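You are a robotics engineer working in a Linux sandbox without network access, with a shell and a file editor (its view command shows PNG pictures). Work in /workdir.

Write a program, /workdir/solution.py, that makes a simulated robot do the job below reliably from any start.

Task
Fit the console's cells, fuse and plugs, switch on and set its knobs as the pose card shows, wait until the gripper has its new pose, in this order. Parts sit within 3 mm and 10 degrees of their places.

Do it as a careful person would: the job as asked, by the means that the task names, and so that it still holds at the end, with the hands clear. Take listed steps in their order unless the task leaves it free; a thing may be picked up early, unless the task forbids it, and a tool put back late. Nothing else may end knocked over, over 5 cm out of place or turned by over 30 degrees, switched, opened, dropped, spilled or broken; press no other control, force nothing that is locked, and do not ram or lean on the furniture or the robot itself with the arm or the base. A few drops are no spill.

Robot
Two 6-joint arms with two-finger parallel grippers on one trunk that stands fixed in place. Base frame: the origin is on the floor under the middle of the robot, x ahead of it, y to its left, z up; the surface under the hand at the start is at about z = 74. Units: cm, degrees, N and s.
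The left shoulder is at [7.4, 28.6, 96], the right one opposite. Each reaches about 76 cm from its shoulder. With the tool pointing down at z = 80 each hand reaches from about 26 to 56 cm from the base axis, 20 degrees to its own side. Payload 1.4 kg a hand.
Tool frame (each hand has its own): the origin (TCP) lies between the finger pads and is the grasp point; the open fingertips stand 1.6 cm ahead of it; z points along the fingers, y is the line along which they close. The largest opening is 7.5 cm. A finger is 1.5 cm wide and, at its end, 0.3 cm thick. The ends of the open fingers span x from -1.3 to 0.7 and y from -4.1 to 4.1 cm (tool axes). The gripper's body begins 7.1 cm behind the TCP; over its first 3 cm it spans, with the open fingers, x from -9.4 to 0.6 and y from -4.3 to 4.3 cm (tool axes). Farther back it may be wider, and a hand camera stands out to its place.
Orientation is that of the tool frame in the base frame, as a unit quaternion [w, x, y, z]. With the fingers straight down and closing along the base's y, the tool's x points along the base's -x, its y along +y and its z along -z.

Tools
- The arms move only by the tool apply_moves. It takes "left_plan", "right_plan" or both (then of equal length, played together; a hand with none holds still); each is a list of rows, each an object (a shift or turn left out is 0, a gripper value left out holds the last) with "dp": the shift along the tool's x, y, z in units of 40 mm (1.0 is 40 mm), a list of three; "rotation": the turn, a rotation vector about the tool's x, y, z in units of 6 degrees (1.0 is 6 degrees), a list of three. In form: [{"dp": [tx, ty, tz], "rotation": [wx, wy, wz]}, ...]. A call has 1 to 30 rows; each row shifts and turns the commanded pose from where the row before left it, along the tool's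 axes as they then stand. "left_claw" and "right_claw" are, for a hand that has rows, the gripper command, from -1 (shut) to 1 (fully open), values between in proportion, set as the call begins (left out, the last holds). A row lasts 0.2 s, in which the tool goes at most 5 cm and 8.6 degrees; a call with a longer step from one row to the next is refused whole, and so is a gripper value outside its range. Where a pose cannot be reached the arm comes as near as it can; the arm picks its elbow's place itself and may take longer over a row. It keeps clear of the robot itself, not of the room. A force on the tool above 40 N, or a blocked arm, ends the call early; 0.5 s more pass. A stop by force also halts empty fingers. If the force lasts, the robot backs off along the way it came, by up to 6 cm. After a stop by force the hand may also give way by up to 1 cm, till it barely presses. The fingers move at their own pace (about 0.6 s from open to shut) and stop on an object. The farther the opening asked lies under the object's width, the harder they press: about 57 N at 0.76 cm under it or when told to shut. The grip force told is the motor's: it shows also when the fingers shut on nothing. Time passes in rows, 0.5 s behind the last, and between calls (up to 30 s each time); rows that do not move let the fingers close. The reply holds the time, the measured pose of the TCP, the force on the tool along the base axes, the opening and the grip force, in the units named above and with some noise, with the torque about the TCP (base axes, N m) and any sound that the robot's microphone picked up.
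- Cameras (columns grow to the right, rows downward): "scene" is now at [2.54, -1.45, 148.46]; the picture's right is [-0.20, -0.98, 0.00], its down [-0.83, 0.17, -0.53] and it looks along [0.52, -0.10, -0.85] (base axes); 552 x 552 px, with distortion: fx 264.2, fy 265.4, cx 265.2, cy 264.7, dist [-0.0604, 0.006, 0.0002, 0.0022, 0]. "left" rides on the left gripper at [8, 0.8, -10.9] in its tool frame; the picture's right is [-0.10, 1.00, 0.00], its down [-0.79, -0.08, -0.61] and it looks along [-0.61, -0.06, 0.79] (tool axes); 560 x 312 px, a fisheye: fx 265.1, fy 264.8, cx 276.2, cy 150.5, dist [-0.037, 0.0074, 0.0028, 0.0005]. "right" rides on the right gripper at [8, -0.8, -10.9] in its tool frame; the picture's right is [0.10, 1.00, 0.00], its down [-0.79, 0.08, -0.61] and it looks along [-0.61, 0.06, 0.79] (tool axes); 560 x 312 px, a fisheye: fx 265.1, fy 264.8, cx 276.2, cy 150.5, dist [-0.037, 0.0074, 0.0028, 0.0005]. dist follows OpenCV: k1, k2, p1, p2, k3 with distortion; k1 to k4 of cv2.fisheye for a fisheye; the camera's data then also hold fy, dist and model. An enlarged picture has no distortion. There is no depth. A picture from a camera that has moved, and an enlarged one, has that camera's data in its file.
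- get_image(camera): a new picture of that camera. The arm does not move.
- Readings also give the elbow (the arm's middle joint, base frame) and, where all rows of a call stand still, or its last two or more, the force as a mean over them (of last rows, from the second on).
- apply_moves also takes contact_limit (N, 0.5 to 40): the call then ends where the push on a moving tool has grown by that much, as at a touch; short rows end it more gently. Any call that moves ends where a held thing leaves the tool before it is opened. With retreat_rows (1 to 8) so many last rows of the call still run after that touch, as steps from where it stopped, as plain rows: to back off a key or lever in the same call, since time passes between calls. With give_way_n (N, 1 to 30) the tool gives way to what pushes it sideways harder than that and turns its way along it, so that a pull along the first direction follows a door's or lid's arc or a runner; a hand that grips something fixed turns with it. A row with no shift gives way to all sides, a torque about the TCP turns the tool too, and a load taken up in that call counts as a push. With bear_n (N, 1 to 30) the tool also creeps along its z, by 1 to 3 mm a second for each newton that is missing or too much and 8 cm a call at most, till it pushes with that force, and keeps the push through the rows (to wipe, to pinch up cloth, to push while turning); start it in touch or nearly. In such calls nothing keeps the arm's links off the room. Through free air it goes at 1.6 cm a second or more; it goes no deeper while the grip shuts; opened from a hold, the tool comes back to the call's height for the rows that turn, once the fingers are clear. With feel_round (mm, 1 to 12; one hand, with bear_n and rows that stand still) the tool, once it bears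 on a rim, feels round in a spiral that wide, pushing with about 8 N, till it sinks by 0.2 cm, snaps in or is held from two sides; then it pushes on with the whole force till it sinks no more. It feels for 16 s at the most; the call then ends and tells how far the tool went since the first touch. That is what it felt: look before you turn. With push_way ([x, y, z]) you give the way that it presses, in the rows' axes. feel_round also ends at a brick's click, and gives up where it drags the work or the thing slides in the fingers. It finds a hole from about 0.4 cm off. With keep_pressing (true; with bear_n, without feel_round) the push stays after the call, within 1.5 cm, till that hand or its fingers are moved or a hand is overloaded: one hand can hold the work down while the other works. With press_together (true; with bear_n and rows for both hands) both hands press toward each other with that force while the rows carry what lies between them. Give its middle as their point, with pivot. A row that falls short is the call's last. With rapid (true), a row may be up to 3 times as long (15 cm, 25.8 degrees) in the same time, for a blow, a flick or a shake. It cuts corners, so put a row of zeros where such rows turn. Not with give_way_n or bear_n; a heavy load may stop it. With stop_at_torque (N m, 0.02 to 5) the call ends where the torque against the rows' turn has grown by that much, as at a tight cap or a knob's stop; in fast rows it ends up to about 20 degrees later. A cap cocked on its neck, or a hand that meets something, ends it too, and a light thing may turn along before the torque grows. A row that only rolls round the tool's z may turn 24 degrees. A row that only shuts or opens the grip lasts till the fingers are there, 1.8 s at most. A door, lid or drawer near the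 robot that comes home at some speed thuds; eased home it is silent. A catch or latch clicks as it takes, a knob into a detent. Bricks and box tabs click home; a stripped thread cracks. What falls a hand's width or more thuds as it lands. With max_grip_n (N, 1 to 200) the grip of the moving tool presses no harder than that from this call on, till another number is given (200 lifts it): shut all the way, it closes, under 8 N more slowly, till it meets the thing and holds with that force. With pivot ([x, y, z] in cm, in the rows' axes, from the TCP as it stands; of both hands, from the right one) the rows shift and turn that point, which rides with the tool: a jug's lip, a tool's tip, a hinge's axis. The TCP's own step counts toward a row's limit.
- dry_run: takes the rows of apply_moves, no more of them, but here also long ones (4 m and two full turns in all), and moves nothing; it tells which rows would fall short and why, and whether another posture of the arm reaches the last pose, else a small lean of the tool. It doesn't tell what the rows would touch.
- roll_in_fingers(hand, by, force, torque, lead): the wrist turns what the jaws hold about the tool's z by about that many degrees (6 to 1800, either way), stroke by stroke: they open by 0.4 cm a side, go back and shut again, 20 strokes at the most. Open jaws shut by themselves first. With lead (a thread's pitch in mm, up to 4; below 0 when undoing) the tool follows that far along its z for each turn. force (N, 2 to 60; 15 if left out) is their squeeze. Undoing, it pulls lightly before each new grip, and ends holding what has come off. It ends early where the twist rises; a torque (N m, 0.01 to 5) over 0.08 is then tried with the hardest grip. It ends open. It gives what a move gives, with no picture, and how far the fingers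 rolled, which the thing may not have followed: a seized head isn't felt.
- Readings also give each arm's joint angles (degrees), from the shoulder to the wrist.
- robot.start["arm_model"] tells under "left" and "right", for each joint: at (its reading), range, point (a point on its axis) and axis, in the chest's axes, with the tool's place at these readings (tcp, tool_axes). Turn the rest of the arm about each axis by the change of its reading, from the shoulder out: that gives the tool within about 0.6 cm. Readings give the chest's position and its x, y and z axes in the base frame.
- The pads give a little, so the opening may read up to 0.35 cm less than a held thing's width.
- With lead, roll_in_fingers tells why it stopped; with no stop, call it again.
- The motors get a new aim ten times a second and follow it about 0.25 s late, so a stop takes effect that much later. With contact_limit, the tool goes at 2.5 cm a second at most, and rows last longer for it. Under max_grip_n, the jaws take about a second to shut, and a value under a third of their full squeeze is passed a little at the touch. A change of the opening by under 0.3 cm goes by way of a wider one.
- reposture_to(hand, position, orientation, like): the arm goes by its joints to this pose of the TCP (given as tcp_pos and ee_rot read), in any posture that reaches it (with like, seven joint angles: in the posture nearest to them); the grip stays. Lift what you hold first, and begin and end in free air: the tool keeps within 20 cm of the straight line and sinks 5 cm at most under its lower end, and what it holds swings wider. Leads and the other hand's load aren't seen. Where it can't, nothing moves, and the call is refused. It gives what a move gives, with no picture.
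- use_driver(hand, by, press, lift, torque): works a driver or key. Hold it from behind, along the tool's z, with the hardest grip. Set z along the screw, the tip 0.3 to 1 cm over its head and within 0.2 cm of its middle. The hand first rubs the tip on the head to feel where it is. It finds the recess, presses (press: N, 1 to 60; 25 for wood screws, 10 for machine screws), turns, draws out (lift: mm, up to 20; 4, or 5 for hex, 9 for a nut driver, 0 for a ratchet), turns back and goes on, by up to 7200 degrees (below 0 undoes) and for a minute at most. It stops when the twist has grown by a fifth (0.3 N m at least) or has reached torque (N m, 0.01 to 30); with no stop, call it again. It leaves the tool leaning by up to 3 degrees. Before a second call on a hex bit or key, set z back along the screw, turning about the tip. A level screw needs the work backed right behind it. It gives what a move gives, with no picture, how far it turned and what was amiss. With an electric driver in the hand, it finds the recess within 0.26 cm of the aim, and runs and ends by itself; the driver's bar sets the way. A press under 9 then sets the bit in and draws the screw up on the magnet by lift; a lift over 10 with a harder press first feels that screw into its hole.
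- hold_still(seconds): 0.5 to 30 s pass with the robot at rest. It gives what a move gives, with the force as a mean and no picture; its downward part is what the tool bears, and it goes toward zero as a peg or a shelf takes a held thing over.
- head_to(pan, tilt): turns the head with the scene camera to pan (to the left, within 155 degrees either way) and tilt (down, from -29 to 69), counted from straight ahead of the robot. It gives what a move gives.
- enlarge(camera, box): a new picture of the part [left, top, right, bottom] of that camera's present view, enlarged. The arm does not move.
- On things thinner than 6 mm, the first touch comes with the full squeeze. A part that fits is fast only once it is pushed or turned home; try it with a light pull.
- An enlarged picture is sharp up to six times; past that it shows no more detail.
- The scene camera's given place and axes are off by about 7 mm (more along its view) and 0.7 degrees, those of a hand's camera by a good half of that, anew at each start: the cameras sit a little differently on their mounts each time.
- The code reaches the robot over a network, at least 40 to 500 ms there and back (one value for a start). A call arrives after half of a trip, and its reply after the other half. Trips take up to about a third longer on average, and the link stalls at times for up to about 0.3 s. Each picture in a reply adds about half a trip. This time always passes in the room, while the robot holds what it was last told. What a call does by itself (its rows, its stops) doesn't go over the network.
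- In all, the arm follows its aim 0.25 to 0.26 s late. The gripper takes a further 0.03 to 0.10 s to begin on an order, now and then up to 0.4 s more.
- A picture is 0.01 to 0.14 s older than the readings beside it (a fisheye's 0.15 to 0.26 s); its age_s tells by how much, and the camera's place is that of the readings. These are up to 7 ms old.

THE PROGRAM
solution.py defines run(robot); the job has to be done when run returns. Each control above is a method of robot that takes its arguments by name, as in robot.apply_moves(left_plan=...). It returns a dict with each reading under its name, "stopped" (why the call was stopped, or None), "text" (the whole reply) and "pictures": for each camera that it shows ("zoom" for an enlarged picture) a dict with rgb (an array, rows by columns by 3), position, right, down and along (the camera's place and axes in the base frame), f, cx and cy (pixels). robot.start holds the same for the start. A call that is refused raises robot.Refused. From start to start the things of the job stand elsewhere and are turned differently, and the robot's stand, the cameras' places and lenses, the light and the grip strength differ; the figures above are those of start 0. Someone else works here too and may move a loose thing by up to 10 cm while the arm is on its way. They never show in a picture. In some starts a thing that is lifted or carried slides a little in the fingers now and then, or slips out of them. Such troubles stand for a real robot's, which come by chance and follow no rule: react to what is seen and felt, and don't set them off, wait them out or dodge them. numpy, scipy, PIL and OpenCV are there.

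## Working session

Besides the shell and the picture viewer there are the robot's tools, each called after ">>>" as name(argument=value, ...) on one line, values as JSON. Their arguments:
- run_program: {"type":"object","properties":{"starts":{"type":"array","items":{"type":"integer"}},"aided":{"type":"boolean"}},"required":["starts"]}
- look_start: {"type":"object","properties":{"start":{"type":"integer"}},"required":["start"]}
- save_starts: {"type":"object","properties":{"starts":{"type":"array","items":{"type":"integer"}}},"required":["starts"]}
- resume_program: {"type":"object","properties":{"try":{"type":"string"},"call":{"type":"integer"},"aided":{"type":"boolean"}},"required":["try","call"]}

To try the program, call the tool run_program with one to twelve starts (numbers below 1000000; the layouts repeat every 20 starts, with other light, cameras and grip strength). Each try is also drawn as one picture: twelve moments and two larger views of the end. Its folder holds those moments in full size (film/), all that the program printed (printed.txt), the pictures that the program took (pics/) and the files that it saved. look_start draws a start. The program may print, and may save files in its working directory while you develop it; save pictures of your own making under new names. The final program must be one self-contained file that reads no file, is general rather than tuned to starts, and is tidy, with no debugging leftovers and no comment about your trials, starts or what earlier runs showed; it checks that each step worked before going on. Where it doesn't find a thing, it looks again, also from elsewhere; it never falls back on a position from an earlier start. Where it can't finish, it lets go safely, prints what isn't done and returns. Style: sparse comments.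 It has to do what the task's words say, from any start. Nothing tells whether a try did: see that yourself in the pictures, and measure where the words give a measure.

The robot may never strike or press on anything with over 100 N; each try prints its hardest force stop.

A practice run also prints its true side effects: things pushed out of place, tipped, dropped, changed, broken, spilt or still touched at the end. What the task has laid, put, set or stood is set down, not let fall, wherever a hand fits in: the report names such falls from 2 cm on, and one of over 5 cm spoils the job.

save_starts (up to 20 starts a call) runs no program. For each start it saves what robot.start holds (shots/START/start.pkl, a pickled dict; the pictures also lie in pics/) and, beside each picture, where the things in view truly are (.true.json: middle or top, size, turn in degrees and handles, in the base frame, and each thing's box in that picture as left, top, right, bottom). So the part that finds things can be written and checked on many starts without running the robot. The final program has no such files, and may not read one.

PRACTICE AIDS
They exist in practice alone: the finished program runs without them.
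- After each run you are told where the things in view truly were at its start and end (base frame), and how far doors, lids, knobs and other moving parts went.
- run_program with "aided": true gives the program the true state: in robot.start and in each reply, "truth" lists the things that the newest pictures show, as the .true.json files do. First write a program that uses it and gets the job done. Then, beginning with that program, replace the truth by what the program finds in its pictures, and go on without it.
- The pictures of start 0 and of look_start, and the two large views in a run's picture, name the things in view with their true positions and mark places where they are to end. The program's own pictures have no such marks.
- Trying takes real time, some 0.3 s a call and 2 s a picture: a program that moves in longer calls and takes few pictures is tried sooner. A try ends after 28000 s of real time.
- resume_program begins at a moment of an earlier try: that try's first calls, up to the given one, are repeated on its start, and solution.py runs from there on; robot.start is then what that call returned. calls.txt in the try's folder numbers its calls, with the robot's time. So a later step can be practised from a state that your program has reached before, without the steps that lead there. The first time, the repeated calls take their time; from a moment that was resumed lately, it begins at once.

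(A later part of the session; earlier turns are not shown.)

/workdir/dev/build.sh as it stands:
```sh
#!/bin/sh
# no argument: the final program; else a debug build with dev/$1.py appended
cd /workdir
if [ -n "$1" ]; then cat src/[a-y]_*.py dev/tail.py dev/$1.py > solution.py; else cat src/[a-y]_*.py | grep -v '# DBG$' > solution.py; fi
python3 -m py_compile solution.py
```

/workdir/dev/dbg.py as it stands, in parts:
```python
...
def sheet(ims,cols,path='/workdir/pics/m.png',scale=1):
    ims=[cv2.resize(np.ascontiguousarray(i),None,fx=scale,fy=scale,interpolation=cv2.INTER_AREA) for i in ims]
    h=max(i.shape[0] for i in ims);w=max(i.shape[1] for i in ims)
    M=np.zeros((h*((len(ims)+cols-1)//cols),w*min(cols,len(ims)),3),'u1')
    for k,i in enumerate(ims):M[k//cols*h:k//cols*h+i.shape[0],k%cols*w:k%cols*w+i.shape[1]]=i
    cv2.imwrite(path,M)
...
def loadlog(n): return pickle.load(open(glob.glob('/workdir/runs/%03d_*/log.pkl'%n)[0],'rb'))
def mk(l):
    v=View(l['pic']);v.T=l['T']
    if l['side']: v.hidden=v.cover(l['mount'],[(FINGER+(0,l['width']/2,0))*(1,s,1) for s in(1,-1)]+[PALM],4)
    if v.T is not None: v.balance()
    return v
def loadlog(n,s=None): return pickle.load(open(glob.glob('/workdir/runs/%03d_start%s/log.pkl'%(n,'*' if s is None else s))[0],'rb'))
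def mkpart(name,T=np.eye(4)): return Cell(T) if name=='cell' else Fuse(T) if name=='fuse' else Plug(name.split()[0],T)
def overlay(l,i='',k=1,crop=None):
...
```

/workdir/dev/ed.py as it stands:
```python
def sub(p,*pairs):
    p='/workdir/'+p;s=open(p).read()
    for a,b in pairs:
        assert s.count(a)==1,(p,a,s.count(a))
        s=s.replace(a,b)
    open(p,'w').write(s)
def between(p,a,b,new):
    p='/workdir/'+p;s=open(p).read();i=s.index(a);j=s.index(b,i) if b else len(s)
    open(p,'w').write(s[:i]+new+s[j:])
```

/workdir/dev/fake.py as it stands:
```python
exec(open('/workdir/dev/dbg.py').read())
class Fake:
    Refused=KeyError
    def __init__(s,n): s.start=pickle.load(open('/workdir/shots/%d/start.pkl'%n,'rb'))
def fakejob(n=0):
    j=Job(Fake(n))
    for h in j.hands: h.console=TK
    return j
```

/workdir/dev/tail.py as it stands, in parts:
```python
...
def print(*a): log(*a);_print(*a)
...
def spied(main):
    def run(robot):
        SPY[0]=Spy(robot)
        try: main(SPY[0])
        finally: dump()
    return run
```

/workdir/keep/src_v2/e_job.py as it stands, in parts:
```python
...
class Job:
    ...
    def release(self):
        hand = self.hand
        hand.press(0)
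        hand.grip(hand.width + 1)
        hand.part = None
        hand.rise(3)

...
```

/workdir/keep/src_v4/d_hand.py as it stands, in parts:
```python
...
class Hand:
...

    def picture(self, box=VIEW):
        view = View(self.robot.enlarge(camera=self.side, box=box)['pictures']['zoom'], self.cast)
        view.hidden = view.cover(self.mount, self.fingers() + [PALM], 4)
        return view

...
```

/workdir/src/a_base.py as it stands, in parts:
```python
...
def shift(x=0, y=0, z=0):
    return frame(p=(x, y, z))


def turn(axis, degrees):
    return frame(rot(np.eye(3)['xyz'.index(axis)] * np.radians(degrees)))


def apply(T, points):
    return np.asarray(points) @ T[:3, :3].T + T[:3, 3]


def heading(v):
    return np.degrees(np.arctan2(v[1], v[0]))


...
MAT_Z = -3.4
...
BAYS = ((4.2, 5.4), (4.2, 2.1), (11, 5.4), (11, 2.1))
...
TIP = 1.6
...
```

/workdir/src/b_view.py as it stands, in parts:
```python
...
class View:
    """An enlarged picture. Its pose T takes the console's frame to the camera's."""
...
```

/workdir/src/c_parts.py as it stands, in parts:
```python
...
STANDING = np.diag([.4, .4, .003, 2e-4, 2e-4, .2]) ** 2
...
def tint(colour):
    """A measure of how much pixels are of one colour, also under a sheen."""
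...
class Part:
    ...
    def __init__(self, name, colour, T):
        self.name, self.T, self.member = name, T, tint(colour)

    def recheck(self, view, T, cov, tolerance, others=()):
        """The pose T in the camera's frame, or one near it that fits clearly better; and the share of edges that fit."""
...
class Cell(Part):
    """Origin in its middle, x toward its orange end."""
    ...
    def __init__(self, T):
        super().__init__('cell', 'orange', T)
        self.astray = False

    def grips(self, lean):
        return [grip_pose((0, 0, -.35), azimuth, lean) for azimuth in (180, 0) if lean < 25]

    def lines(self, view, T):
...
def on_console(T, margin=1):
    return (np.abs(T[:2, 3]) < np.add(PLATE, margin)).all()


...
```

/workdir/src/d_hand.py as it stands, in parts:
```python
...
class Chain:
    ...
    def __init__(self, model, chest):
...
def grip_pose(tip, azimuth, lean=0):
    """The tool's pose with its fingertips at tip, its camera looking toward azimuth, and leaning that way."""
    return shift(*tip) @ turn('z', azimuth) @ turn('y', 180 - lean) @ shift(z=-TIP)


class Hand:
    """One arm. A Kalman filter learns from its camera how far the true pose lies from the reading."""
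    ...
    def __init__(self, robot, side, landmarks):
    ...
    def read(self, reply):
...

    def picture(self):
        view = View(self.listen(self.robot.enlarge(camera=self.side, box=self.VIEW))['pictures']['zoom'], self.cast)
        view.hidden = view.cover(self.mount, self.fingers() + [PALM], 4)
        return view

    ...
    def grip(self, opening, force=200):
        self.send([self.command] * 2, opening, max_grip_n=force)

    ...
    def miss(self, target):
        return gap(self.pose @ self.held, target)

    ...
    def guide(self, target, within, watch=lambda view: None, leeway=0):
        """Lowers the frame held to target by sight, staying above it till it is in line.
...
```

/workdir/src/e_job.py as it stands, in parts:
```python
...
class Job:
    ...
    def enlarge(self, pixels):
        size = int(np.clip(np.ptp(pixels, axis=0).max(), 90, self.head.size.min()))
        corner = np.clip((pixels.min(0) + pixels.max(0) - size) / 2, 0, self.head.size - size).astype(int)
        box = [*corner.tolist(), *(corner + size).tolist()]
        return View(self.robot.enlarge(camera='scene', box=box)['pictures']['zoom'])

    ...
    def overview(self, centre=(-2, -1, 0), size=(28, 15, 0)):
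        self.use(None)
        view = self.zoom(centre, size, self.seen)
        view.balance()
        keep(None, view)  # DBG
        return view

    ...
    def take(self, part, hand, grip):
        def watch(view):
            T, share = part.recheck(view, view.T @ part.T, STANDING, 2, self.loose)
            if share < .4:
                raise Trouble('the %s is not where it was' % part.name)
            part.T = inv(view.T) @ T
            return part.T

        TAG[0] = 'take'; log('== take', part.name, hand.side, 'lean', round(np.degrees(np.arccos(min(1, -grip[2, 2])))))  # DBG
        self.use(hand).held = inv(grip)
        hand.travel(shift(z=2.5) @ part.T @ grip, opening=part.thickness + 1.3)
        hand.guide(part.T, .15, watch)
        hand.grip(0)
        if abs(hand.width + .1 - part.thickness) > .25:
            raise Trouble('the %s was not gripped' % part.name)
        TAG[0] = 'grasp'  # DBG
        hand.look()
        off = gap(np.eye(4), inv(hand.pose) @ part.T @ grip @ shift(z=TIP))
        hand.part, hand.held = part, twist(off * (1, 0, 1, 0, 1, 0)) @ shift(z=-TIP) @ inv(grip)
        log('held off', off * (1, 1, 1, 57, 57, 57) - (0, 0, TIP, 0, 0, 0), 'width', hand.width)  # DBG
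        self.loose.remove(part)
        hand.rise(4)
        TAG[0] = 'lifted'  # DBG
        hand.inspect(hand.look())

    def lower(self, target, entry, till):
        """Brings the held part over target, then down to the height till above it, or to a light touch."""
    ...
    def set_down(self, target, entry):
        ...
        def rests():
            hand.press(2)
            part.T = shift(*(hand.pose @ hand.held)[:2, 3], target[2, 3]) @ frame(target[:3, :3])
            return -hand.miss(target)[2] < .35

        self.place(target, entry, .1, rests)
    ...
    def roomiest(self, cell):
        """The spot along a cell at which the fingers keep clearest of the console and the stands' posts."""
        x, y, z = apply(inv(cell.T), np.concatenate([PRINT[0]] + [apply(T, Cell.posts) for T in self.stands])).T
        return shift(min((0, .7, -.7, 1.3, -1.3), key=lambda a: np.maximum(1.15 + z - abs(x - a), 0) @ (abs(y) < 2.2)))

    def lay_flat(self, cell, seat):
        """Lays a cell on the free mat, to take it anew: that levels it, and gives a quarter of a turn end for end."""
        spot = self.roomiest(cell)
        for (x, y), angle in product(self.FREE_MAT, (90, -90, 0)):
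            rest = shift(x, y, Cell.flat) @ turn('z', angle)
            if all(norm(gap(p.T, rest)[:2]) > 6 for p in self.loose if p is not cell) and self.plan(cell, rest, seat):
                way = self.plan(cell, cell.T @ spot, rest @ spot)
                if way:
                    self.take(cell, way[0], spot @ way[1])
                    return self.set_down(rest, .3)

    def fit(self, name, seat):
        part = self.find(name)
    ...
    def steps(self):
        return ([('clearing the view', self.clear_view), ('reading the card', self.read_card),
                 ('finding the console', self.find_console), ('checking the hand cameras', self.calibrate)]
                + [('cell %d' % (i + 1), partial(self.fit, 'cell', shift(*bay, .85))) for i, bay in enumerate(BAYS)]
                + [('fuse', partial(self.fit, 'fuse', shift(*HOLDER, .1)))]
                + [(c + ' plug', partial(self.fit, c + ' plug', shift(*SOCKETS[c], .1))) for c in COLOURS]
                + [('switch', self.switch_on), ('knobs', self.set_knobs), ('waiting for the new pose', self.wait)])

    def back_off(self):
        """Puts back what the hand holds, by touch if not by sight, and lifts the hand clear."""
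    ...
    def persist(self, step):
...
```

View /workdir/pics/m.png

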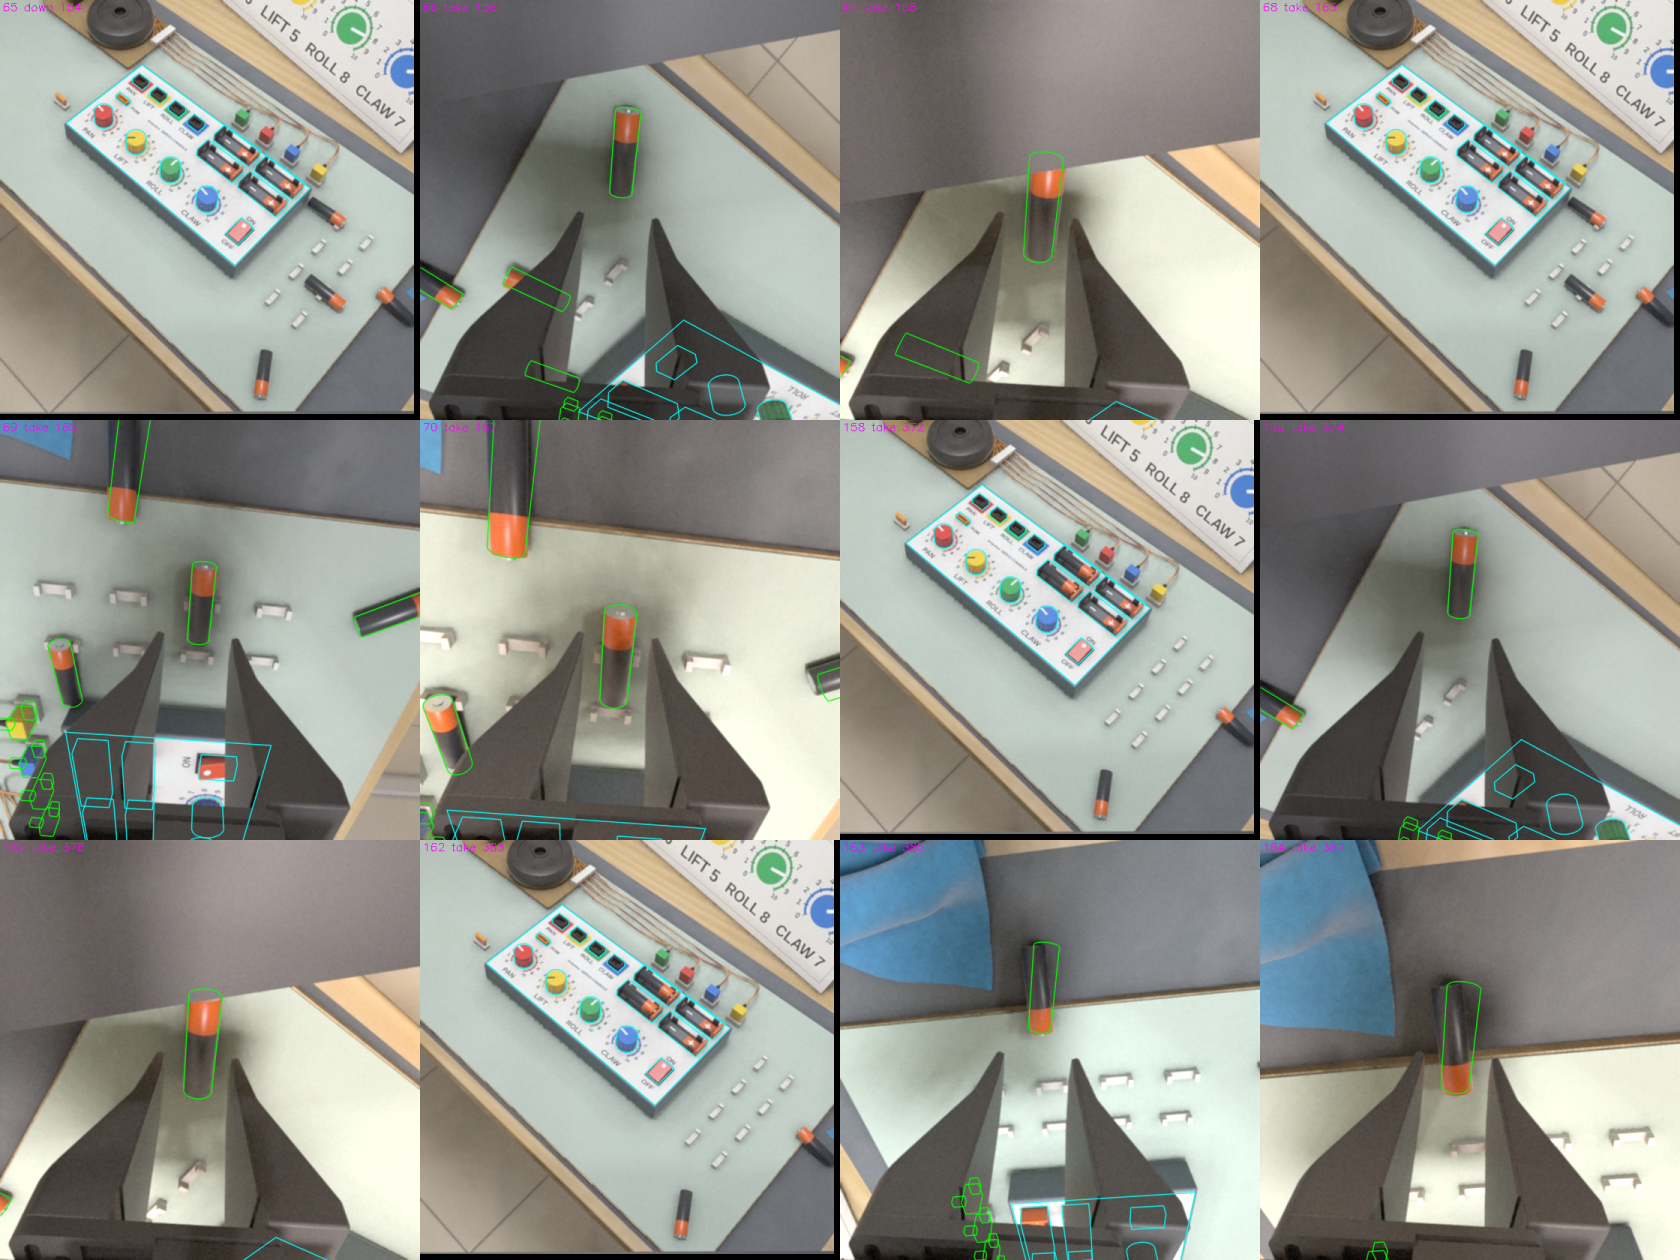

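```bash
cd /workdir; cp keep/src_v4/d_hand.py src/d_hand.py; cat > /tmp/e.py <<'E'
exec(open('/workdir/dev/ed.py').read())
sub('src/d_hand.py',('''    def picture(self, box=VIEW):
        view = View(self.robot.enlarge(camera=self.side, box=box)''','''    def picture(self):
        view = View(self.robot.enlarge(camera=self.side, box=self.VIEW)'''))
sub('src/c_parts.py',('''        super().__init__('cell', 'orange', T)
        self.astray = False
''','''        super().__init__('cell', 'orange', T)
'''),('''        self.name, self.T, self.member = name, T, tint(colour)
''','''        self.name, self.T, self.member, self.astray = name, T, tint(colour), False
'''))
sub('src/e_job.py',('''part.recheck(view, view.T @ part.T, STANDING, 2, self.loose)''','''part.recheck(view, view.T @ part.T, STANDING, 8 if part.astray else 2, self.loose)'''),
('''        return shift(min((0, .7, -.7, 1.3, -1.3), key=lambda a: np.maximum(1.15 + z - abs(x - a), 0) @ (abs(y) < 2.2)))
''','''        spots = np.roll((0, .7, -.7, 1.3, -1.3), self.tries)
        return shift(min(spots, key=lambda spot: np.maximum(1.15 + z - abs(x - spot), 0) @ (abs(y) < 2.2)))
'''),
('''                    self.take(cell, way[0], spot @ way[1])
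                    return self.set_down(rest, .3)
''','''                    self.take(cell, way[0], spot @ way[1])
                    cell.astray = False
                    return self.set_down(rest, .3)
'''))
E
python3 /tmp/e.py; cat > /tmp/a.py <<'E'
exec(open('/workdir/dev/dbg.py').read())
L=loadlog(22,10)
for i in (67,160,163,164,153,154,157):
    l=L[i];v=mk(l)
    if not l['side']: continue
    loose=[mkpart(n,T) for n,T in l['loose']]
    tcp=(inv(l['T'])@l['mount'])[:3,3]
    c=min(loose,key=lambda p:norm(p.T[:3,3]-tcp))
    for tol in (2,5,8): print(i,tol,end=' ');c.recheck(v,v.T@c.T,STANDING,tol,loose)
E
python3 /tmp/a.py
```

```text
67 2     recheck cell 28 139 71 139 [ 0.05 -0.15  0.    0.    0.    0.85]
67 5     recheck cell 83 139 91 139 [ 0.05 -0.15  0.    0.    0.    0.85]
67 8     recheck cell 101 139 95 139 [ 0.05 -0.15  0.    0.    0.    0.85]
160 2     recheck cell 86 138 85 138 [-0.   -0.    0.   -0.    0.    0.33]
160 5     recheck cell 117 138 116 138 [-0.   -0.    0.   -0.    0.    0.33]
160 8     recheck cell 119 138 118 138 [-0.   -0.    0.   -0.    0.    0.33]
163 2     recheck cell 49 141 99 141 [ 0.09 -0.31  0.    0.   -0.   10.66]
163 5     recheck cell 71 141 112 141 [ 0.09 -0.31  0.    0.   -0.   10.66]
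163 8     recheck cell 81 141 107 141 [ 0.09 -0.31  0.    0.   -0.   10.66]
164 2     recheck cell 27 139 56 140 [ 0.04 -0.28 -0.   -0.   -0.    8.72]
164 5     recheck cell 65 139 94 140 [ 0.04 -0.28 -0.   -0.   -0.    8.72]
164 8     recheck cell 72 139 98 140 [ 0.04 -0.28 -0.   -0.   -0.    8.72]
153 2     recheck cell 96 138 95 138 [ 0.   -0.    0.   -0.    0.    0.23]
153 5     recheck cell 123 138 121 138 [ 0.   -0.    0.   -0.    0.    0.23]
153 8     recheck cell 123 138 121 138 [ 0.   -0.    0.   -0.    0.    0.23]
154 2     recheck cell 33 138 23 138 [ 0.   -0.05 -0.   -0.    0.   -0.  ]
154 5     recheck cell 33 138 33 138 [ 0.   -0.05 -0.   -0.    0.   -0.  ]
154 8     recheck cell 33 138 32 138 [ 0.   -0.05 -0.   -0.    0.   -0.  ]
157 2     recheck cell 31 139 65 140 [-0.   -0.28  0.    0.   -0.    8.41]
157 5     recheck cell 68 139 97 140 [-0.   -0.28  0.    0.   -0.    8.41]
157 8     recheck cell 75 139 101 140 [-0.   -0.28  0.    0.   -0.    8.41]
```

```bash
cd /workdir; sed -i 's/8 if part.astray else 2/5 if part.astray else 2/' src/e_job.py; cat > dev/xa.py <<'E'
def misplace(robot):
    job=Job(robot);steps=job.steps()
    for s in steps[:4]: job.persist(s[1])
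    x=robot.start['left_tcp_pos'][0]
    if x<27.25:
        cells=sorted((p for p in job.loose if p.name=='cell'),key=lambda p:p.T[1,3])
        plan=[(8,0,0,-.4),(9.7,0,0,-.4),(8.7,0,0,-.4),(5.5,0,0,-.4)]
        for cell,(dx,dy,a,dz) in zip(cells,plan):
            target=shift(dx,dy,dz+.35)@cell.T@turn('z',a)
            job.take(cell,*job.plan(cell,cell.T,target))
            job.lower(target,.5,.1);job.hand.release()
        job.loose.clear();todo=steps[4:8]
    else:
        rise=Hand.rise;left={'cell':3,'fuse':1,'red plug':1,'green plug':1};count=[0]
        def dropping(self,height):
            if self.part and height==4 and left.get(self.part.name,0)>0:
                count[0]+=1
                if self.part.name!='cell' or count[0]%2:
                    left[self.part.name]-=1
                    rise(self,3);self.grip(self.width+1);self.grip(0);print('let fall',self.part.name);return rise(self,1)
            rise(self,height)
        Hand.rise=dropping;todo=steps[4:13];Job.TRIES=3;Job.LOOKOUTS=Job.LOOKOUTS[:2]
    for s in todo:
        try: job.persist(s[1]);print(s[0],'done')
        except Trouble as t: print(s[0],'not done',t);job.back_off()
    job.overview((2,0,MAT_Z),(50,24,0))
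run=spied(misplace)
E
dev/build.sh xa
```

```text
(no output)
```

>>> run_program(starts=[9,10])

```text
start 9: the program ran to its end; ended at 914 s after 782 calls; force stops 0; side effects: none; picture: runs/023_start9/film.png
truly, at the start (base frame, cm): console cell middle [39.3, -26.6, 76.0], turned -135.0 degrees; console cell middle [36.1, -23.4, 76.0], turned 45.0 degrees; console cell middle [32.9, -20.2, 76.0], turned -135.0 degrees; console cell middle [29.8, -17.0, 76.0], turned -135.0 degrees; console fuse middle [60.1, 10.6, 75.9], turned -135.0 degrees; red servo plug middle [53.1, -17.3, 76.4], turned -135.0 degrees; yellow servo plug middle [47.2, -23.3, 76.4], turned -135.0 degrees; green servo plug middle [56.1, -14.4, 76.4], turned -135.0 degrees; blue servo plug middle [50.1, -20.3, 76.4], turned -135.0 degrees; trainer arm middle [77.9, 5.5, 77.9], turned 45.0 degrees; claw dial middle [41.9, -8.4, 79.4], turned to 54.0 degrees (shut 0.0, open 270.0); console switch middle [38.0, -12.1, 78.7], turned to -12.0 degrees (shut -12.0, open 12.0); roll dial middle [46.2, -4.2, 79.4], turned to 135.0 degrees (shut 0.0, open 270.0); lift dial middle [50.4, 0.1, 79.4], turned to 0.0 degrees (shut 0.0, open 270.0); blue wiping cloth middle [34.4, -46.8, 75.4], its own corners [[35.5, -63.6, 74.1], [49.1, -50.3, 74.1], [32.1, -31.7, 74.1], [20.5, -42.4, 74.1]], 45% lying open; servo console middle [49.1, -6.0, 77.3], turned -135.0 degrees
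truly, at the end (base frame, cm): console cell middle [45.2, -17.6, 79.2], turned -134.0 degrees; console cell middle [42.9, -15.3, 79.2], turned -135.0 degrees; console cell middle [35.2, -17.9, 75.9], turned -135.0 degrees; console cell middle [47.7, -10.5, 79.2], turned -135.0 degrees; console fuse middle [58.0, 1.9, 79.3], turned -135.0 degrees; red servo plug middle [61.0, -0.6, 79.8], turned -135.0 degrees; yellow servo plug middle [58.6, -3.0, 79.8], turned -135.0 degrees; green servo plug middle [56.2, -5.5, 79.8], turned -135.0 degrees; blue servo plug middle [53.8, -7.8, 79.8], turned -134.0 degrees; trainer arm middle [77.9, 5.5, 77.9], turned 45.0 degrees; blue wiping cloth middle [34.4, -46.8, 75.4], its own corners [[35.5, -63.6, 74.1], [49.1, -50.3, 74.1], [32.1, -31.7, 74.1], [20.5, -42.4, 74.1]], 45% lying open; console switch middle [38.0, -12.1, 78.7], turned to -12.0 degrees (shut -12.0, open 12.0); claw dial middle [42.0, -8.4, 79.4], turned to 54.0 degrees (shut 0.0, open 270.0); pan dial middle [54.7, 4.3, 79.4], turned to 54.0 degrees (shut 0.0, open 270.0); lift dial middle [50.4, 0.1, 79.4], turned to 0.0 degrees (shut 0.0, open 270.0); roll dial middle [46.2, -4.2, 79.4], turned to 135.0 degrees (shut 0.0, open 270.0)
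truly, parts that move: claw dial turns from 0 (shut) to 270 (open) degrees: 54 at the start, 54 to 54 on the way, 54 at the end; console switch turns from -12 (shut) to 12 (open) degrees: -12 at the start, -12 to -12 on the way, -12 at the end; roll dial turns from 0 (shut) to 270 (open) degrees: 135 at the start, 135 to 135 on the way, 135 at the end; lift dial turns from 0 (shut) to 270 (open) degrees: 0 at the start, 0 to 0 on the way, 0 at the end; pan dial turns from 0 (shut) to 270 (open) degrees: 54 at the start, 54 to 54 on the way, 54 at the end; trainer turntable turns from -68 (shut) to 68 (open) degrees: 40.5 at the start, 40.5 to 40.5 on the way, 40.5 at the end
let fall cell
Trying again: the cell has slipped out of the fingers
Trying again: the cell is not where it was
let fall cell
cell 1 not done the cell has slipped out of the fingers
let fall cell
Trying again: the cell has slipped out of the fingers
cell 2 done
Trying again: the right hand does not come to its place
cell 3 done
Trying again: the right hand does not come to its place
cell 4 done
let fall fuse
Trying again: the fuse has slipped out of the fingers
fuse done
let fall red plug
Trying again: the red plug has slipped out of the fingers
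red plug done
yellow plug done
let fall green plug
Trying again: the green plug has slipped out of the fingers
green plug done
blue plug done

start 10: the program ran to its end; ended at 1660 s after 1356 calls; force stops 0; side effects: none; picture: runs/023_start10/film.png
truly, at the start (base frame, cm): console cell middle [39.3, -26.6, 76.0], turned -135.0 degrees; console cell middle [36.1, -23.4, 76.0], turned 45.0 degrees; console cell middle [32.9, -20.2, 76.0], turned -135.0 degrees; console cell middle [29.8, -17.0, 76.0], turned -135.0 degrees; console fuse middle [60.1, 10.6, 75.9], turned -135.0 degrees; red servo plug middle [53.1, -17.3, 76.4], turned -135.0 degrees; yellow servo plug middle [47.2, -23.3, 76.4], turned -135.0 degrees; green servo plug middle [56.1, -14.4, 76.4], turned -135.0 degrees; blue servo plug middle [50.1, -20.3, 76.4], turned -135.0 degrees; trainer arm middle [77.9, 5.5, 77.9], turned 45.0 degrees; console switch middle [38.0, -12.1, 78.7], turned to -12.0 degrees (shut -12.0, open 12.0); claw dial middle [41.9, -8.4, 79.4], turned to 54.0 degrees (shut 0.0, open 270.0); roll dial middle [46.2, -4.2, 79.4], turned to 135.0 degrees (shut 0.0, open 270.0); lift dial middle [50.4, 0.1, 79.4], turned to 0.0 degrees (shut 0.0, open 270.0); blue wiping cloth middle [34.4, -46.8, 75.4], its own corners [[35.5, -63.6, 74.1], [49.1, -50.3, 74.1], [32.1, -31.7, 74.1], [20.5, -42.4, 74.1]], 45% lying open; servo console middle [49.1, -6.0, 77.3], turned -135.0 degrees
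truly, at the end (base frame, cm): console cell middle [50.0, -12.8, 79.2], turned -135.0 degrees; console cell middle [42.8, -15.3, 79.2], turned -135.0 degrees; console cell middle [47.6, -10.5, 79.2], turned -135.0 degrees; console cell middle [45.2, -17.6, 79.2], turned -135.0 degrees; console fuse middle [60.1, 10.6, 75.9], turned -135.0 degrees; red servo plug middle [53.1, -17.3, 76.4], turned -135.0 degrees; yellow servo plug middle [47.2, -23.3, 76.4], turned -135.0 degrees; green servo plug middle [56.1, -14.4, 76.4], turned -135.0 degrees; blue servo plug middle [50.1, -20.3, 76.4], turned -135.0 degrees; trainer arm middle [77.9, 5.5, 77.9], turned 45.0 degrees; blue wiping cloth middle [34.4, -46.8, 75.4], its own corners [[35.5, -63.6, 74.1], [49.1, -50.3, 74.1], [32.1, -31.7, 74.1], [20.5, -42.4, 74.1]], 45% lying open; console switch middle [38.0, -12.1, 78.7], turned to -12.0 degrees (shut -12.0, open 12.0); claw dial middle [41.9, -8.4, 79.4], turned to 54.0 degrees (shut 0.0, open 270.0); pan dial middle [54.7, 4.3, 79.4], turned to 54.0 degrees (shut 0.0, open 270.0); lift dial middle [50.4, 0.1, 79.4], turned to 0.0 degrees (shut 0.0, open 270.0); lift servo lead middle [60.8, -17.7, 75.4]
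truly, parts that move: console switch turns from -12 (shut) to 12 (open) degrees: -12 at the start, -12 to -12 on the way, -12 at the end; claw dial turns from 0 (shut) to 270 (open) degrees: 54 at the start, 54 to 54 on the way, 54 at the end; roll dial turns from 0 (shut) to 270 (open) degrees: 135 at the start, 135 to 135 on the way, 135 at the end; lift dial turns from 0 (shut) to 270 (open) degrees: 0 at the start, 0 to 0 on the way, 0 at the end; pan dial turns from 0 (shut) to 270 (open) degrees: 54 at the start, 54 to 54 on the way, 54 at the end
Trying again: the cell does not go to its place
cell 1 done
Trying again: the cell does not go to its place
cell 2 done
cell 3 done
Trying again: the cell does not go to its place
cell 4 done
```

```bash
cd /workdir; grep -n "^cell\|== take\|Trying\|held off\|done" runs/023_start10/log.txt | cut -c1-120; echo; grep -n "^cell\|== take cell\|Trying\|done\|fall" runs/023_start9/log.txt | cut -c1-120 | head -60
```

```text
10:cell [21.52  7.55 -2.3 ] 0.2 0.83
11:cell [21.52 -1.44 -2.3 ] 0.1 0.79
12:cell [21.47  3.05 -2.3 ] -179.9 0.78
13:cell [21.52 -5.94 -2.3 ] 0.0 0.77
16:== take cell right lean 0
28:held off [ 0.02  0.   -0.05 -0.04  0.05 -0.19] width 1.29
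45:== take cell right lean 0
66:held off [-0.11 -0.09 -0.08  0.04 -0.09  0.37] width 1.29
85:== take cell right lean 0
97:held off [0.09 0.   0.09 0.2  0.01 0.16] width 1.29
119:== take cell right lean 0
131:held off [ 0.09  0.02  0.06  0.25  0.15 -0.08] width 1.29
161:cell [30.37  3.07 -2.7 ] 169.8 0.77
162:cell [27.05  7.66 -2.7 ] 0.9 0.76
163:cell [31.32 -1.74 -2.7 ] -5.2 0.65
164:cell [29.63 -5.98 -2.7 ] -9.1 0.58
165:== take cell right lean 0
179:held off [-0.06 -0.01  0.   -0.08  0.54 -0.09] width 1.29
297:Trying again: the cell does not go to its place
434:cell [  9.5  -12.61  -2.7 ] 90.2 0.9
436:cell [30.37  3.06 -2.7 ] 169.6 0.78
437:cell [27.05  7.66 -2.7 ] 0.9 0.76
438:cell [31.27 -2.06 -2.7 ] 1.3 0.55
439:== take cell right lean 0
456:held off [-0.01 -0.03 -0.06 -0.09 -0.2   0.22] width 1.29
471:== take cell right lean 6
483:held off [ 0.06  0.05 -0.06 -0.31 -0.55  0.05] width 1.29
499:cell 1 done
500:== take cell right lean 0
518:held off [-0.12 -0.03 -0.01 -0.15  0.74  0.  ] width 1.25
636:Trying again: the cell does not go to its place
784:cell [  9.5  -12.61  -2.7 ] 90.1 0.9
785:cell [ 15.81 -11.85  -2.7 ] 90.7 0.89
787:cell [30.37  3.07 -2.7 ] 170.1 0.77
788:== take cell right lean 0
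800:held off [ 0.08 -0.03  0.03  0.32  0.17  0.19] width 1.29
820:== take cell right lean 3
832:held off [ 0.06 -0.01 -0.1  -0.15 -0.02 -0.03] width 1.29
849:cell 2 done
850:== take cell right lean 0
862:held off [ 0.03  0.03 -0.05  0.05  0.29 -0.14] width 1.29
876:== take cell right lean 0
891:held off [ 0.03  0.03  0.   -0.56  0.09 -0.17] width 1.29
913:cell 3 done
914:== take cell right lean 0
932:held off [ 0.03 -0.02 -0.08 -0.61  0.96  0.11] width 1.29
1033:Trying again: the cell does not go to its place
1183:cell [ 10.34 -12.7   -2.7 ] 90.2 0.92
1185:== take cell right lean 0
1194:held off [-0.07  0.07 -0.01 -1.26  0.17 -0.05] width 1.29
1218:== take cell right lean 0
1230:held off [ 0.03 -0.   -0.12  0.13 -0.28 -0.04] width 1.29
1249:cell 4 done

10:cell [21.52  7.56 -2.3 ] 0.0 0.81
11:cell [21.47  3.01 -2.3 ] 180.0 0.8
12:cell [21.53 -5.94 -2.3 ] 0.0 0.79
13:cell [21.53 -1.44 -2.3 ] 0.3 0.77
16:== take cell right lean 9
35:let fall cell
36:Trying again: the cell has slipped out of the fingers
42:cell [ 21.51 -16.88  -2.7 ] 0.6 0.86
43:cell [21.53  7.56 -2.3 ] 0.0 0.79
44:cell [21.47  3.06 -2.3 ] 179.9 0.78
45:cell [21.53 -1.44 -2.3 ] 0.1 0.77
46:== take cell right lean 9
48:Trying again: the cell is not where it was
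54:cell [18.19 -1.33 -2.7 ] 3.0 0.88
55:cell [ 21.51 -16.88  -2.7 ] 0.6 0.84
56:cell [21.47  3.04 -2.3 ] -180.0 0.81
57:cell [21.53  7.56 -2.3 ] 0.0 0.78
58:== take cell right lean 0
87:== take cell right lean 6
100:let fall cell
101:cell 1 not done the cell has slipped out of the fingers
102:== take cell right lean 0
172:== take cell right lean 6
188:let fall cell
189:Trying again: the cell has slipped out of the fingers
194:cell [ 10.96 -12.48  -2.7 ] 90.8 0.95
195:cell [ 13.84 -12.44  -2.7 ] 89.8 0.94
197:cell [18.19 -1.33 -2.7 ] 3.1 0.87
198:cell [21.47  3.06 -2.3 ] -180.0 0.78
199:== take cell right lean 0
230:== take cell right lean 6
264:cell 2 done
265:== take cell right lean 0
317:Trying again: the right hand does not come to its place
324:cell [ 13.84 -12.43  -2.7 ] 89.8 0.95
325:cell [18.19 -1.33 -2.7 ] 3.0 0.89
326:cell [21.48  3.06 -2.3 ] 180.0 0.77
327:== take cell right lean 0
384:== take cell right lean 0
417:cell 3 done
418:== take cell right lean 0
471:Trying again: the right hand does not come to its place
478:cell [18.18 -1.33 -2.7 ] 3.1 0.87
479:cell [21.47  3.07 -2.3 ] 180.0 0.79
480:== take cell right lean 0
510:== take cell right lean 0
545:cell 4 done
559:let fall fuse
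560:Trying again: the fuse has slipped out of the fingers
566:cell [18.18 -1.34 -2.7 ] 3.1 0.87
606:fuse done
624:let fall red plug
625:Trying again: the red plug has slipped out of the fingers
630:cell [18.18 -1.33 -2.7 ] 3.2 0.87
668:red plug done
709:yellow plug done
723:let fall green plug
724:Trying again: the green plug has slipped out of the fingers
727:cell [18.18 -1.33 -2.7 ] 3.0 0.88
762:green plug done
```

```bash
cd /workdir; sed -n 265,317p runs/023_start9/log.txt | grep -v recheck | cut -c1-150 | head -24; echo; sed -n 179,205p runs/023_start10/log.txt | grep -v recheck| cut -c1-150; cat > /tmp/a.py <<'E'
exec(open('/workdir/dev/dbg.py').read())
L=loadlog(23,9)
S=[i for i,l in enumerate(L) if l['side'] is None]
print(S)
ims=[overlay(L[j],j) for j in (S[2]+1,S[2]+2,S[5]-16,S[5]-1)]
L=loadlog(23,10)
k=[i for i,l in enumerate(L) if l['tag']=='grasp'][4]
ims+=[overlay(L[j],j) for j in (k-1,k,k+7,k+9)]
sheet(ims,4,scale=.75)
E
python3 /tmp/a.py
```

```text
== take cell right lean 0
  guide [-0.31  0.02 -2.52] [ 0.19  0.18 -2.81] 1
    nudge [-0.17  2.4   0.13 -2.82  0.    2.65] err [ 0.    0.2  -0.01  0.18 -0.18  0.21] F [ 1.06 -0.36  0.7 ]
  guide [-0.17  0.12 -0.94] [0.22 0.35 0.22] 1
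    nudge [-0.09 -0.    1.28 -2.53  0.    0.  ] err [-0.02 -0.1   0.3  -0.09  0.03 -0.1 ] F [0.71 0.42 0.3 ]
  guide [-0.17  0.05 -0.36] [-0.12 -0.73  0.35] 1
    nudge [ 0.    1.42 -1.29  0.59  0.    0.  ] err [ 0.07 -0.47 -0.02  1.14 -0.03  0.16] F [ 2.67 -2.15  2.6 ]
    odd [ 0.    0.47  0.02 -1.14  0.    0.  ]
  guide [-0.29  0.09 -0.36] [0.31 0.5  0.44] 1
    nudge [ 0.04 -0.    0.6  -1.67  0.    0.  ] err [ 0.26 -0.26  0.16  0.72  0.23 -0.04] F [0.08 1.06 4.1 ]
  guide [-0.4   0.07 -0.24] [-0.04  0.23  0.45] 1
    nudge [ 0.14  0.    0.   -0.89  0.    0.  ] err [-0.13 -0.07  0.1   0.75  0.    0.01] F [1.34 0.06 2.4 ]
  guide [-0.4   0.07 -0.24] [-0.11  0.16  0.46] 1
    nudge [ 0.13  0.    0.   -0.88  0.    0.  ] err [-0.09  0.01 -0.03  0.91  0.11  0.05] F [1.5  1.19 1.6 ]
    odd [ 0.09  0.    0.   -0.91  0.    0.  ]
  guide [-0.4   0.06 -0.25] [-0.23  0.22  0.44] 1
    nudge [ 0.15  0.    0.   -0.88  0.    0.  ] err [-0.15 -0.04  0.08  0.73  0.    0.  ] F [ 0.56 -0.29  4.  ]
  guide [-0.39  0.06 -0.24] [-0.28  0.13  0.43] 1
    nudge [ 0.16  0.    0.   -0.86  0.    0.  ] err [-0.1   0.01  0.03  0.83  0.11  0.06] F [ 1.41 -0.72  1.4 ]
  guide [-0.4   0.06 -0.23] [-0.38  0.19  0.42] 1
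    nudge [ 0.    0.    0.   -0.85 -0.38 -0.5 ] err [-0.02  0.05 -0.03  0.83  0.27  0.38] F [ 4.38 -0.89  4.  ]
  guide [-0.38  0.06 -0.21] [-0.28  0.15  0.32] 1
    nudge [ 0.14  0.    0.   -0.83  0.    0.  ] err [ 0.09 -0.04 -0.01  0.89  0.57  0.09] F [ 2.97 -0.31  2.3 ]
    odd [-0.09  0.    0.   -0.89 -0.34  0.  ]

held off [-0.06 -0.01  0.   -0.08  0.54 -0.09] width 1.29
    nofit
  guide [-0.02  0.23 -1.31] [ 0.01 -0.07 -0.37] 1
    nudge [-0.35  0.    1.81 -2.87  0.    0.  ] err [ 0.14  0.01  0.32 -0.24  0.03  0.02] F [-0.57 -0.85 -0.1 ]
  guide [-0.15  0.07 -0.51] [ 0.01 -0.95 -0.14] 1
    nudge [-0.12  1.38 -1.57  1.14  0.    0.  ] err [ 0.13 -0.21  0.14  0.1  -0.03  0.03] F [ 1.56 -0.    1.2 ]
  guide [-0.04  0.07 -0.32] [-0.09 -0.05 -0.11] 1
    nudge [-0.11  0.    1.25 -2.08  0.    0.  ] err [ 0.05 -0.03 -0.19  0.22 -0.04 -0.04] F [-1.84 -0.7   1.4 ]
  down [-0.03  0.04 -0.73 -0.08 -0.73 -0.07] [-1.84 -0.7   1.4 ]
    nudge [-0.06  0.    1.24 -2.05  0.    0.  ] err [ 0.1  -0.26 -0.67  1.33  0.11  0.15] F [-0.07 -1.06  5.6 ]
  down [-0.04  0.02 -0.7  -0.16 -1.09  0.03] [-0.07 -1.06  5.6 ]
  guide [-0.15  0.01 -1.4 ] [-0.17 -0.21  0.06] 1
    nudge [ 0.    1.33 -0.28 -0.86  0.    0.  ] err [-0.02 -0.08  0.15  0.1   0.   -0.03] F [ 0.35 -0.07 -0.3 ]
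  guide [-0.11  0.01 -0.68] [-0.25  0.16  0.05] 1
    nudge [ 0.    0.    1.31 -2.31  0.    0.  ] err [ 0.1  -0.05 -0.41  0.22  0.06  0.13] F [-0.85  0.14 -0.3 ]
  guide [ 0.14  0.03 -0.34] [-0.21 -0.97  0.07] 1
    nudge [-0.24 -0.    1.16 -1.44 -0.44 -0.56] err [ 0.09  0.08 -0.27  0.2   0.21  0.05] F [-1.49 -0.92  0.1 ]
  down [ 0.07  0.03 -0.78 -0.06 -1.22 -0.37] [-1.49 -0.92  0.1 ]
    nudge [ 0.    1.39 -1.2   1.03  0.    0.  ] err [-0.06 -0.8   0.46 -0.15  0.01  0.03] F [ 2.05 -0.64  0.5 ]
  down [ 0.06 -0.01 -0.72 -0.14 -0.62 -0.3 ] [ 2.05 -0.64  0.5 ]
[0, 1, 15, 18, 77, 126, 180, 220, 249, 295, 336]
```

View /workdir/pics/m.png

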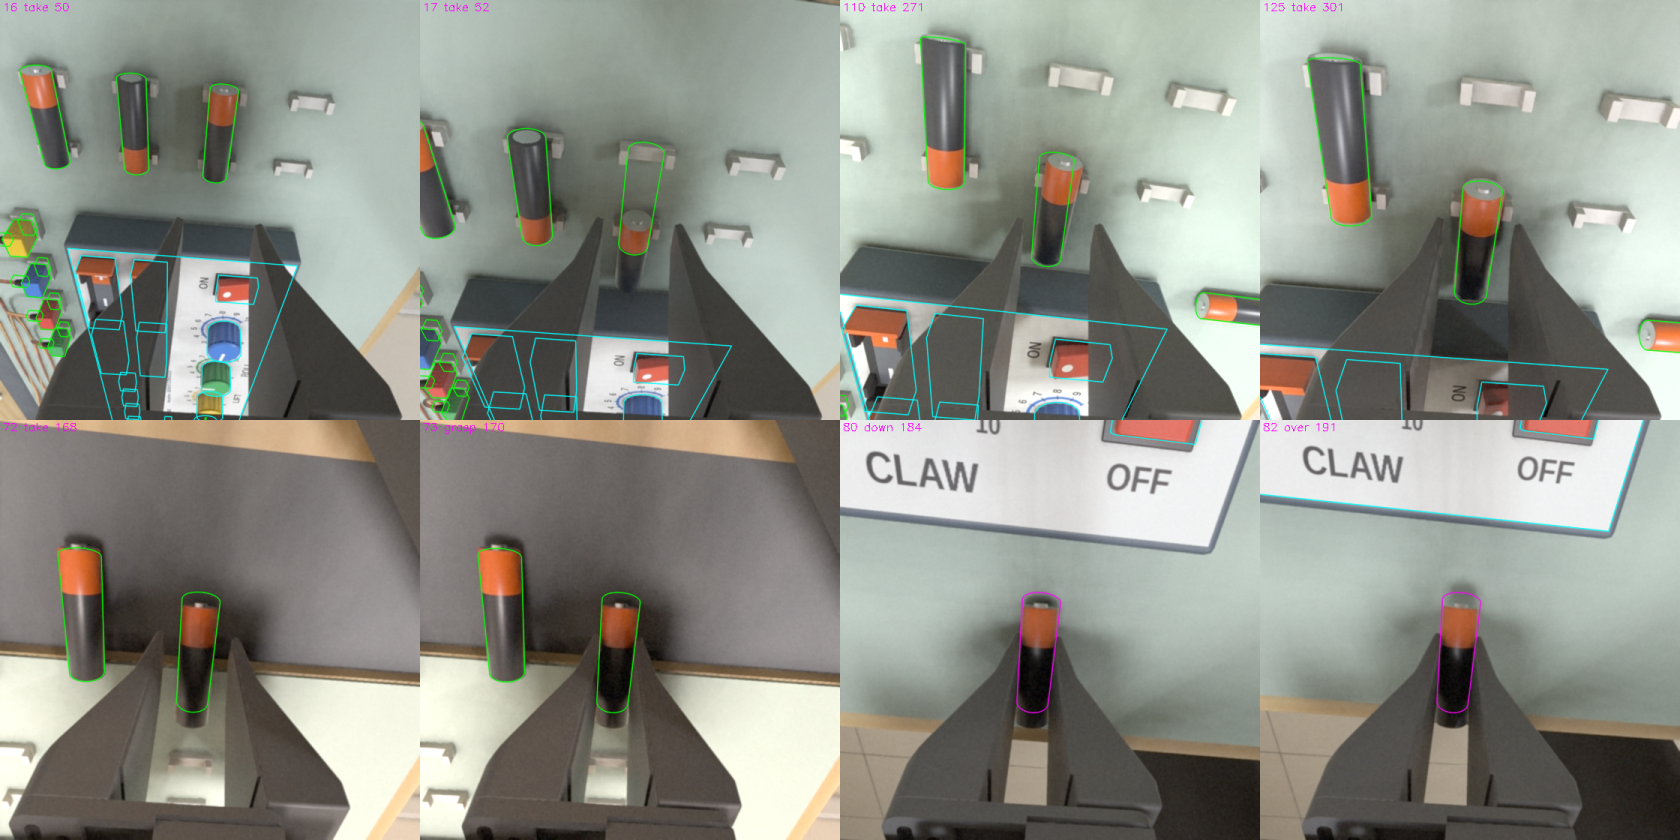

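```bash
cd /workdir; cat > /tmp/e.py <<'E'
exec(open('/workdir/dev/ed.py').read())
sub('src/c_parts.py',('''        return [grip_pose((0, 0, -.35), azimuth, lean) for azimuth in (180, 0) if lean < 25]
''','''        """Off its stand it may lie close to the console; a lean lifts the fingers' backs clear."""
        return [grip_pose((0, 0, -.35), azimuth, lean) for azimuth in (180, 0) if 12 * self.astray <= lean < 25]
'''))
sub('src/e_job.py',('''        hand.guide(part.T, .15, watch)
''','''        hand.guide(part.T, .3 if part.astray else .15, watch)
'''),
('1.15 + z - abs(x - spot)','1.15 + .7 * z - abs(x - spot)'),
('''                    cell.astray = False
                    return self.set_down(rest, .3)
''','''                    self.set_down(rest, 1 if cell.astray else .3)
                    cell.astray = False
                    return
'''),
('''            return -hand.miss(target)[2] < .35
''','''            return -hand.miss(target)[2] < (1 if part.astray else .35)
'''))
E
python3 /tmp/e.py; cat > /tmp/a.py <<'E'
exec(open('/workdir/dev/fake.py').read())
j=fakejob(0)
j.stands=[shift(21.5,y,-2.3)@turn('z',a) for y,a in((-5.93,0),(-1.43,0),(3.06,180),(7.57,0))]
j.take=lambda c,h,g:print('take',h.side,'at %.1f'%apply(g,(0,0,TIP))[0],'lean',round(np.degrees(np.arccos(min(1,-g[2,2])))),'cam',apply(c.T@g,(8,0,-10.9)).round(0),end=' ')
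j.set_down=lambda r,e:print('rest',r[:2,3],round(heading(r[:,0])),end=' ')
for n,(x,y,a) in enumerate([(24.4,-5.9,0),(23.5,-5.9,0),(22.6,-5.9,0),(19.6,-1.4,0),(18.2,-1.4,0),(18.2,3.06,180),(24.4,3.06,180),(17.3,7.6,0),(31.5,-5.9,0),(31.5,7.6,0),(21.5,-16.9,0),(21.5,15,-20),(10,-12.5,90),(12,-17,140),(0,-11,-130),(10,16,0)]):
    c=Cell(shift(x,y,-2.7)@turn('z',a));c.astray=True;t=time.time();print((x,y,a),end=' ');j.lay_flat(c,shift(*BAYS[n%4],.85));print('%.1fs'%(time.time()-t))
E
python3 /tmp/a.py; cat > dev/xa.py <<'E'
def misplace(robot):
    job=Job(robot);steps=job.steps()
    for s in steps[:4]: job.persist(s[1])
    x=robot.start['left_tcp_pos'][0]
    cells=sorted((p for p in job.loose if p.name=='cell'),key=lambda p:p.T[1,3])
    plan=([(8,0,0,-.4),(-3.3,0,0,0),(8.7,0,0,-.4),(-1.9,0,0,0)] if x<27.12 else [(-3.6,0,0,0),(9.7,0,0,-.4),(-2.6,0,0,0),(2.6,0,0,0)] if x<27.25
          else [(-1.2,0,0,0),(-4.1,0,0,.3),(3.5,0,0,0),(4.6,0,0,0)])
    for cell,(dx,dy,a,dz) in zip(cells,plan):
        target=shift(dx,dy,dz+.35)@cell.T@turn('z',a)
        hand,grip=job.plan(cell,cell.T,target)
        job.take(cell,hand,grip_pose((0,0,-.35),180 if cell.T[0,0]>0 else 0,12))
        job.lower(target,.5,.1);job.hand.release()
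    job.loose.clear()
    for s in steps[4:8]:
        try: job.persist(s[1]);print(s[0],'done')
        except Trouble as t: print(s[0],'not done',t);job.back_off()
    job.overview((2,0,MAT_Z),(50,24,0))
run=spied(misplace)
E
dev/build.sh xa
```

```text
(24.4, -5.9, 0) take right at 0.7 lean 12 cam [36. -6.  8.] rest [ 10.  -12.5] 90 0.0s
(23.5, -5.9, 0) take right at 1.3 lean 12 cam [35. -6.  8.] rest [ 10.  -12.5] 90 0.0s
(22.6, -5.9, 0) take right at -0.7 lean 12 cam [32. -6.  8.] rest [ 10.  -12.5] 90 0.0s
(19.6, -1.4, 0) take right at 1.3 lean 12 cam [31. -1.  8.] rest [ 10.  -12.5] 90 0.0s
(18.2, -1.4, 0) take right at 0.0 lean 12 cam [29. -1.  8.] rest [ 10.  -12.5] 90 0.0s
(18.2, 3.06, 180) take right at 0.0 lean 12 cam [29.  3.  8.] rest [ 10.  -12.5] 90 0.1s
(24.4, 3.06, 180) take right at -0.7 lean 12 cam [36.  3.  8.] rest [ 10.  -12.5] 90 0.1s
(17.3, 7.6, 0) take right at 0.7 lean 12 cam [28.  8.  8.] rest [ 10.  -12.5] 90 0.0s
(31.5, -5.9, 0) take right at 0.0 lean 12 cam [42. -6.  8.] rest [ 10.  -12.5] 90 0.0s
(31.5, 7.6, 0) take right at 0.0 lean 12 cam [42.  8.  8.] rest [ 10.  -12.5] 90 0.0s
(21.5, -16.9, 0) take right at 0.0 lean 12 cam [ 32. -17.   8.] rest [ 10.  -12.5] 90 0.0s
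(21.5, 15, -20) take right at 0.0 lean 12 cam [31. 11.  8.] rest [ 10.  -12.5] 90 0.0s
(10, -12.5, 90) take right at 0.0 lean 12 cam [10. -2.  8.] rest [ 10.  -12.5] 90 0.0s
(12, -17, 140) take right at 0.0 lean 12 cam [ 20. -24.   8.] rest [ 10.  -12.5] 90 0.1s
(0, -11, -130) take right at 0.0 lean 12 cam [ 7. -3.  8.] rest [ 10.  -12.5] 90 0.1s
(10, 16, 0) take right at 0.0 lean 12 cam [20. 16.  8.] rest [ 10.  -12.5] 90 0.0s
```

```bash
cd /workdir; cat > /tmp/e.py <<'E'
exec(open('/workdir/dev/ed.py').read())
sub('src/c_parts.py',('''        """Off its stand it may lie close to the console; a lean lifts the fingers' backs clear."""
        return [grip_pose((0, 0, -.35), azimuth, lean) for azimuth in (180, 0) if 12 * self.astray <= lean < 25]
''','''        """Close to the console, a lean lifts the fingers' sloping backs clear of it."""
        least = 12 if self.astray and on_console(self.T, 6) else 0
        return [grip_pose((0, 0, -.35), azimuth, lean) for azimuth in (180, 0) if least <= lean < 25]
'''))
E
python3 /tmp/e.py; dev/build.sh xa
```

```text
(no output)
```

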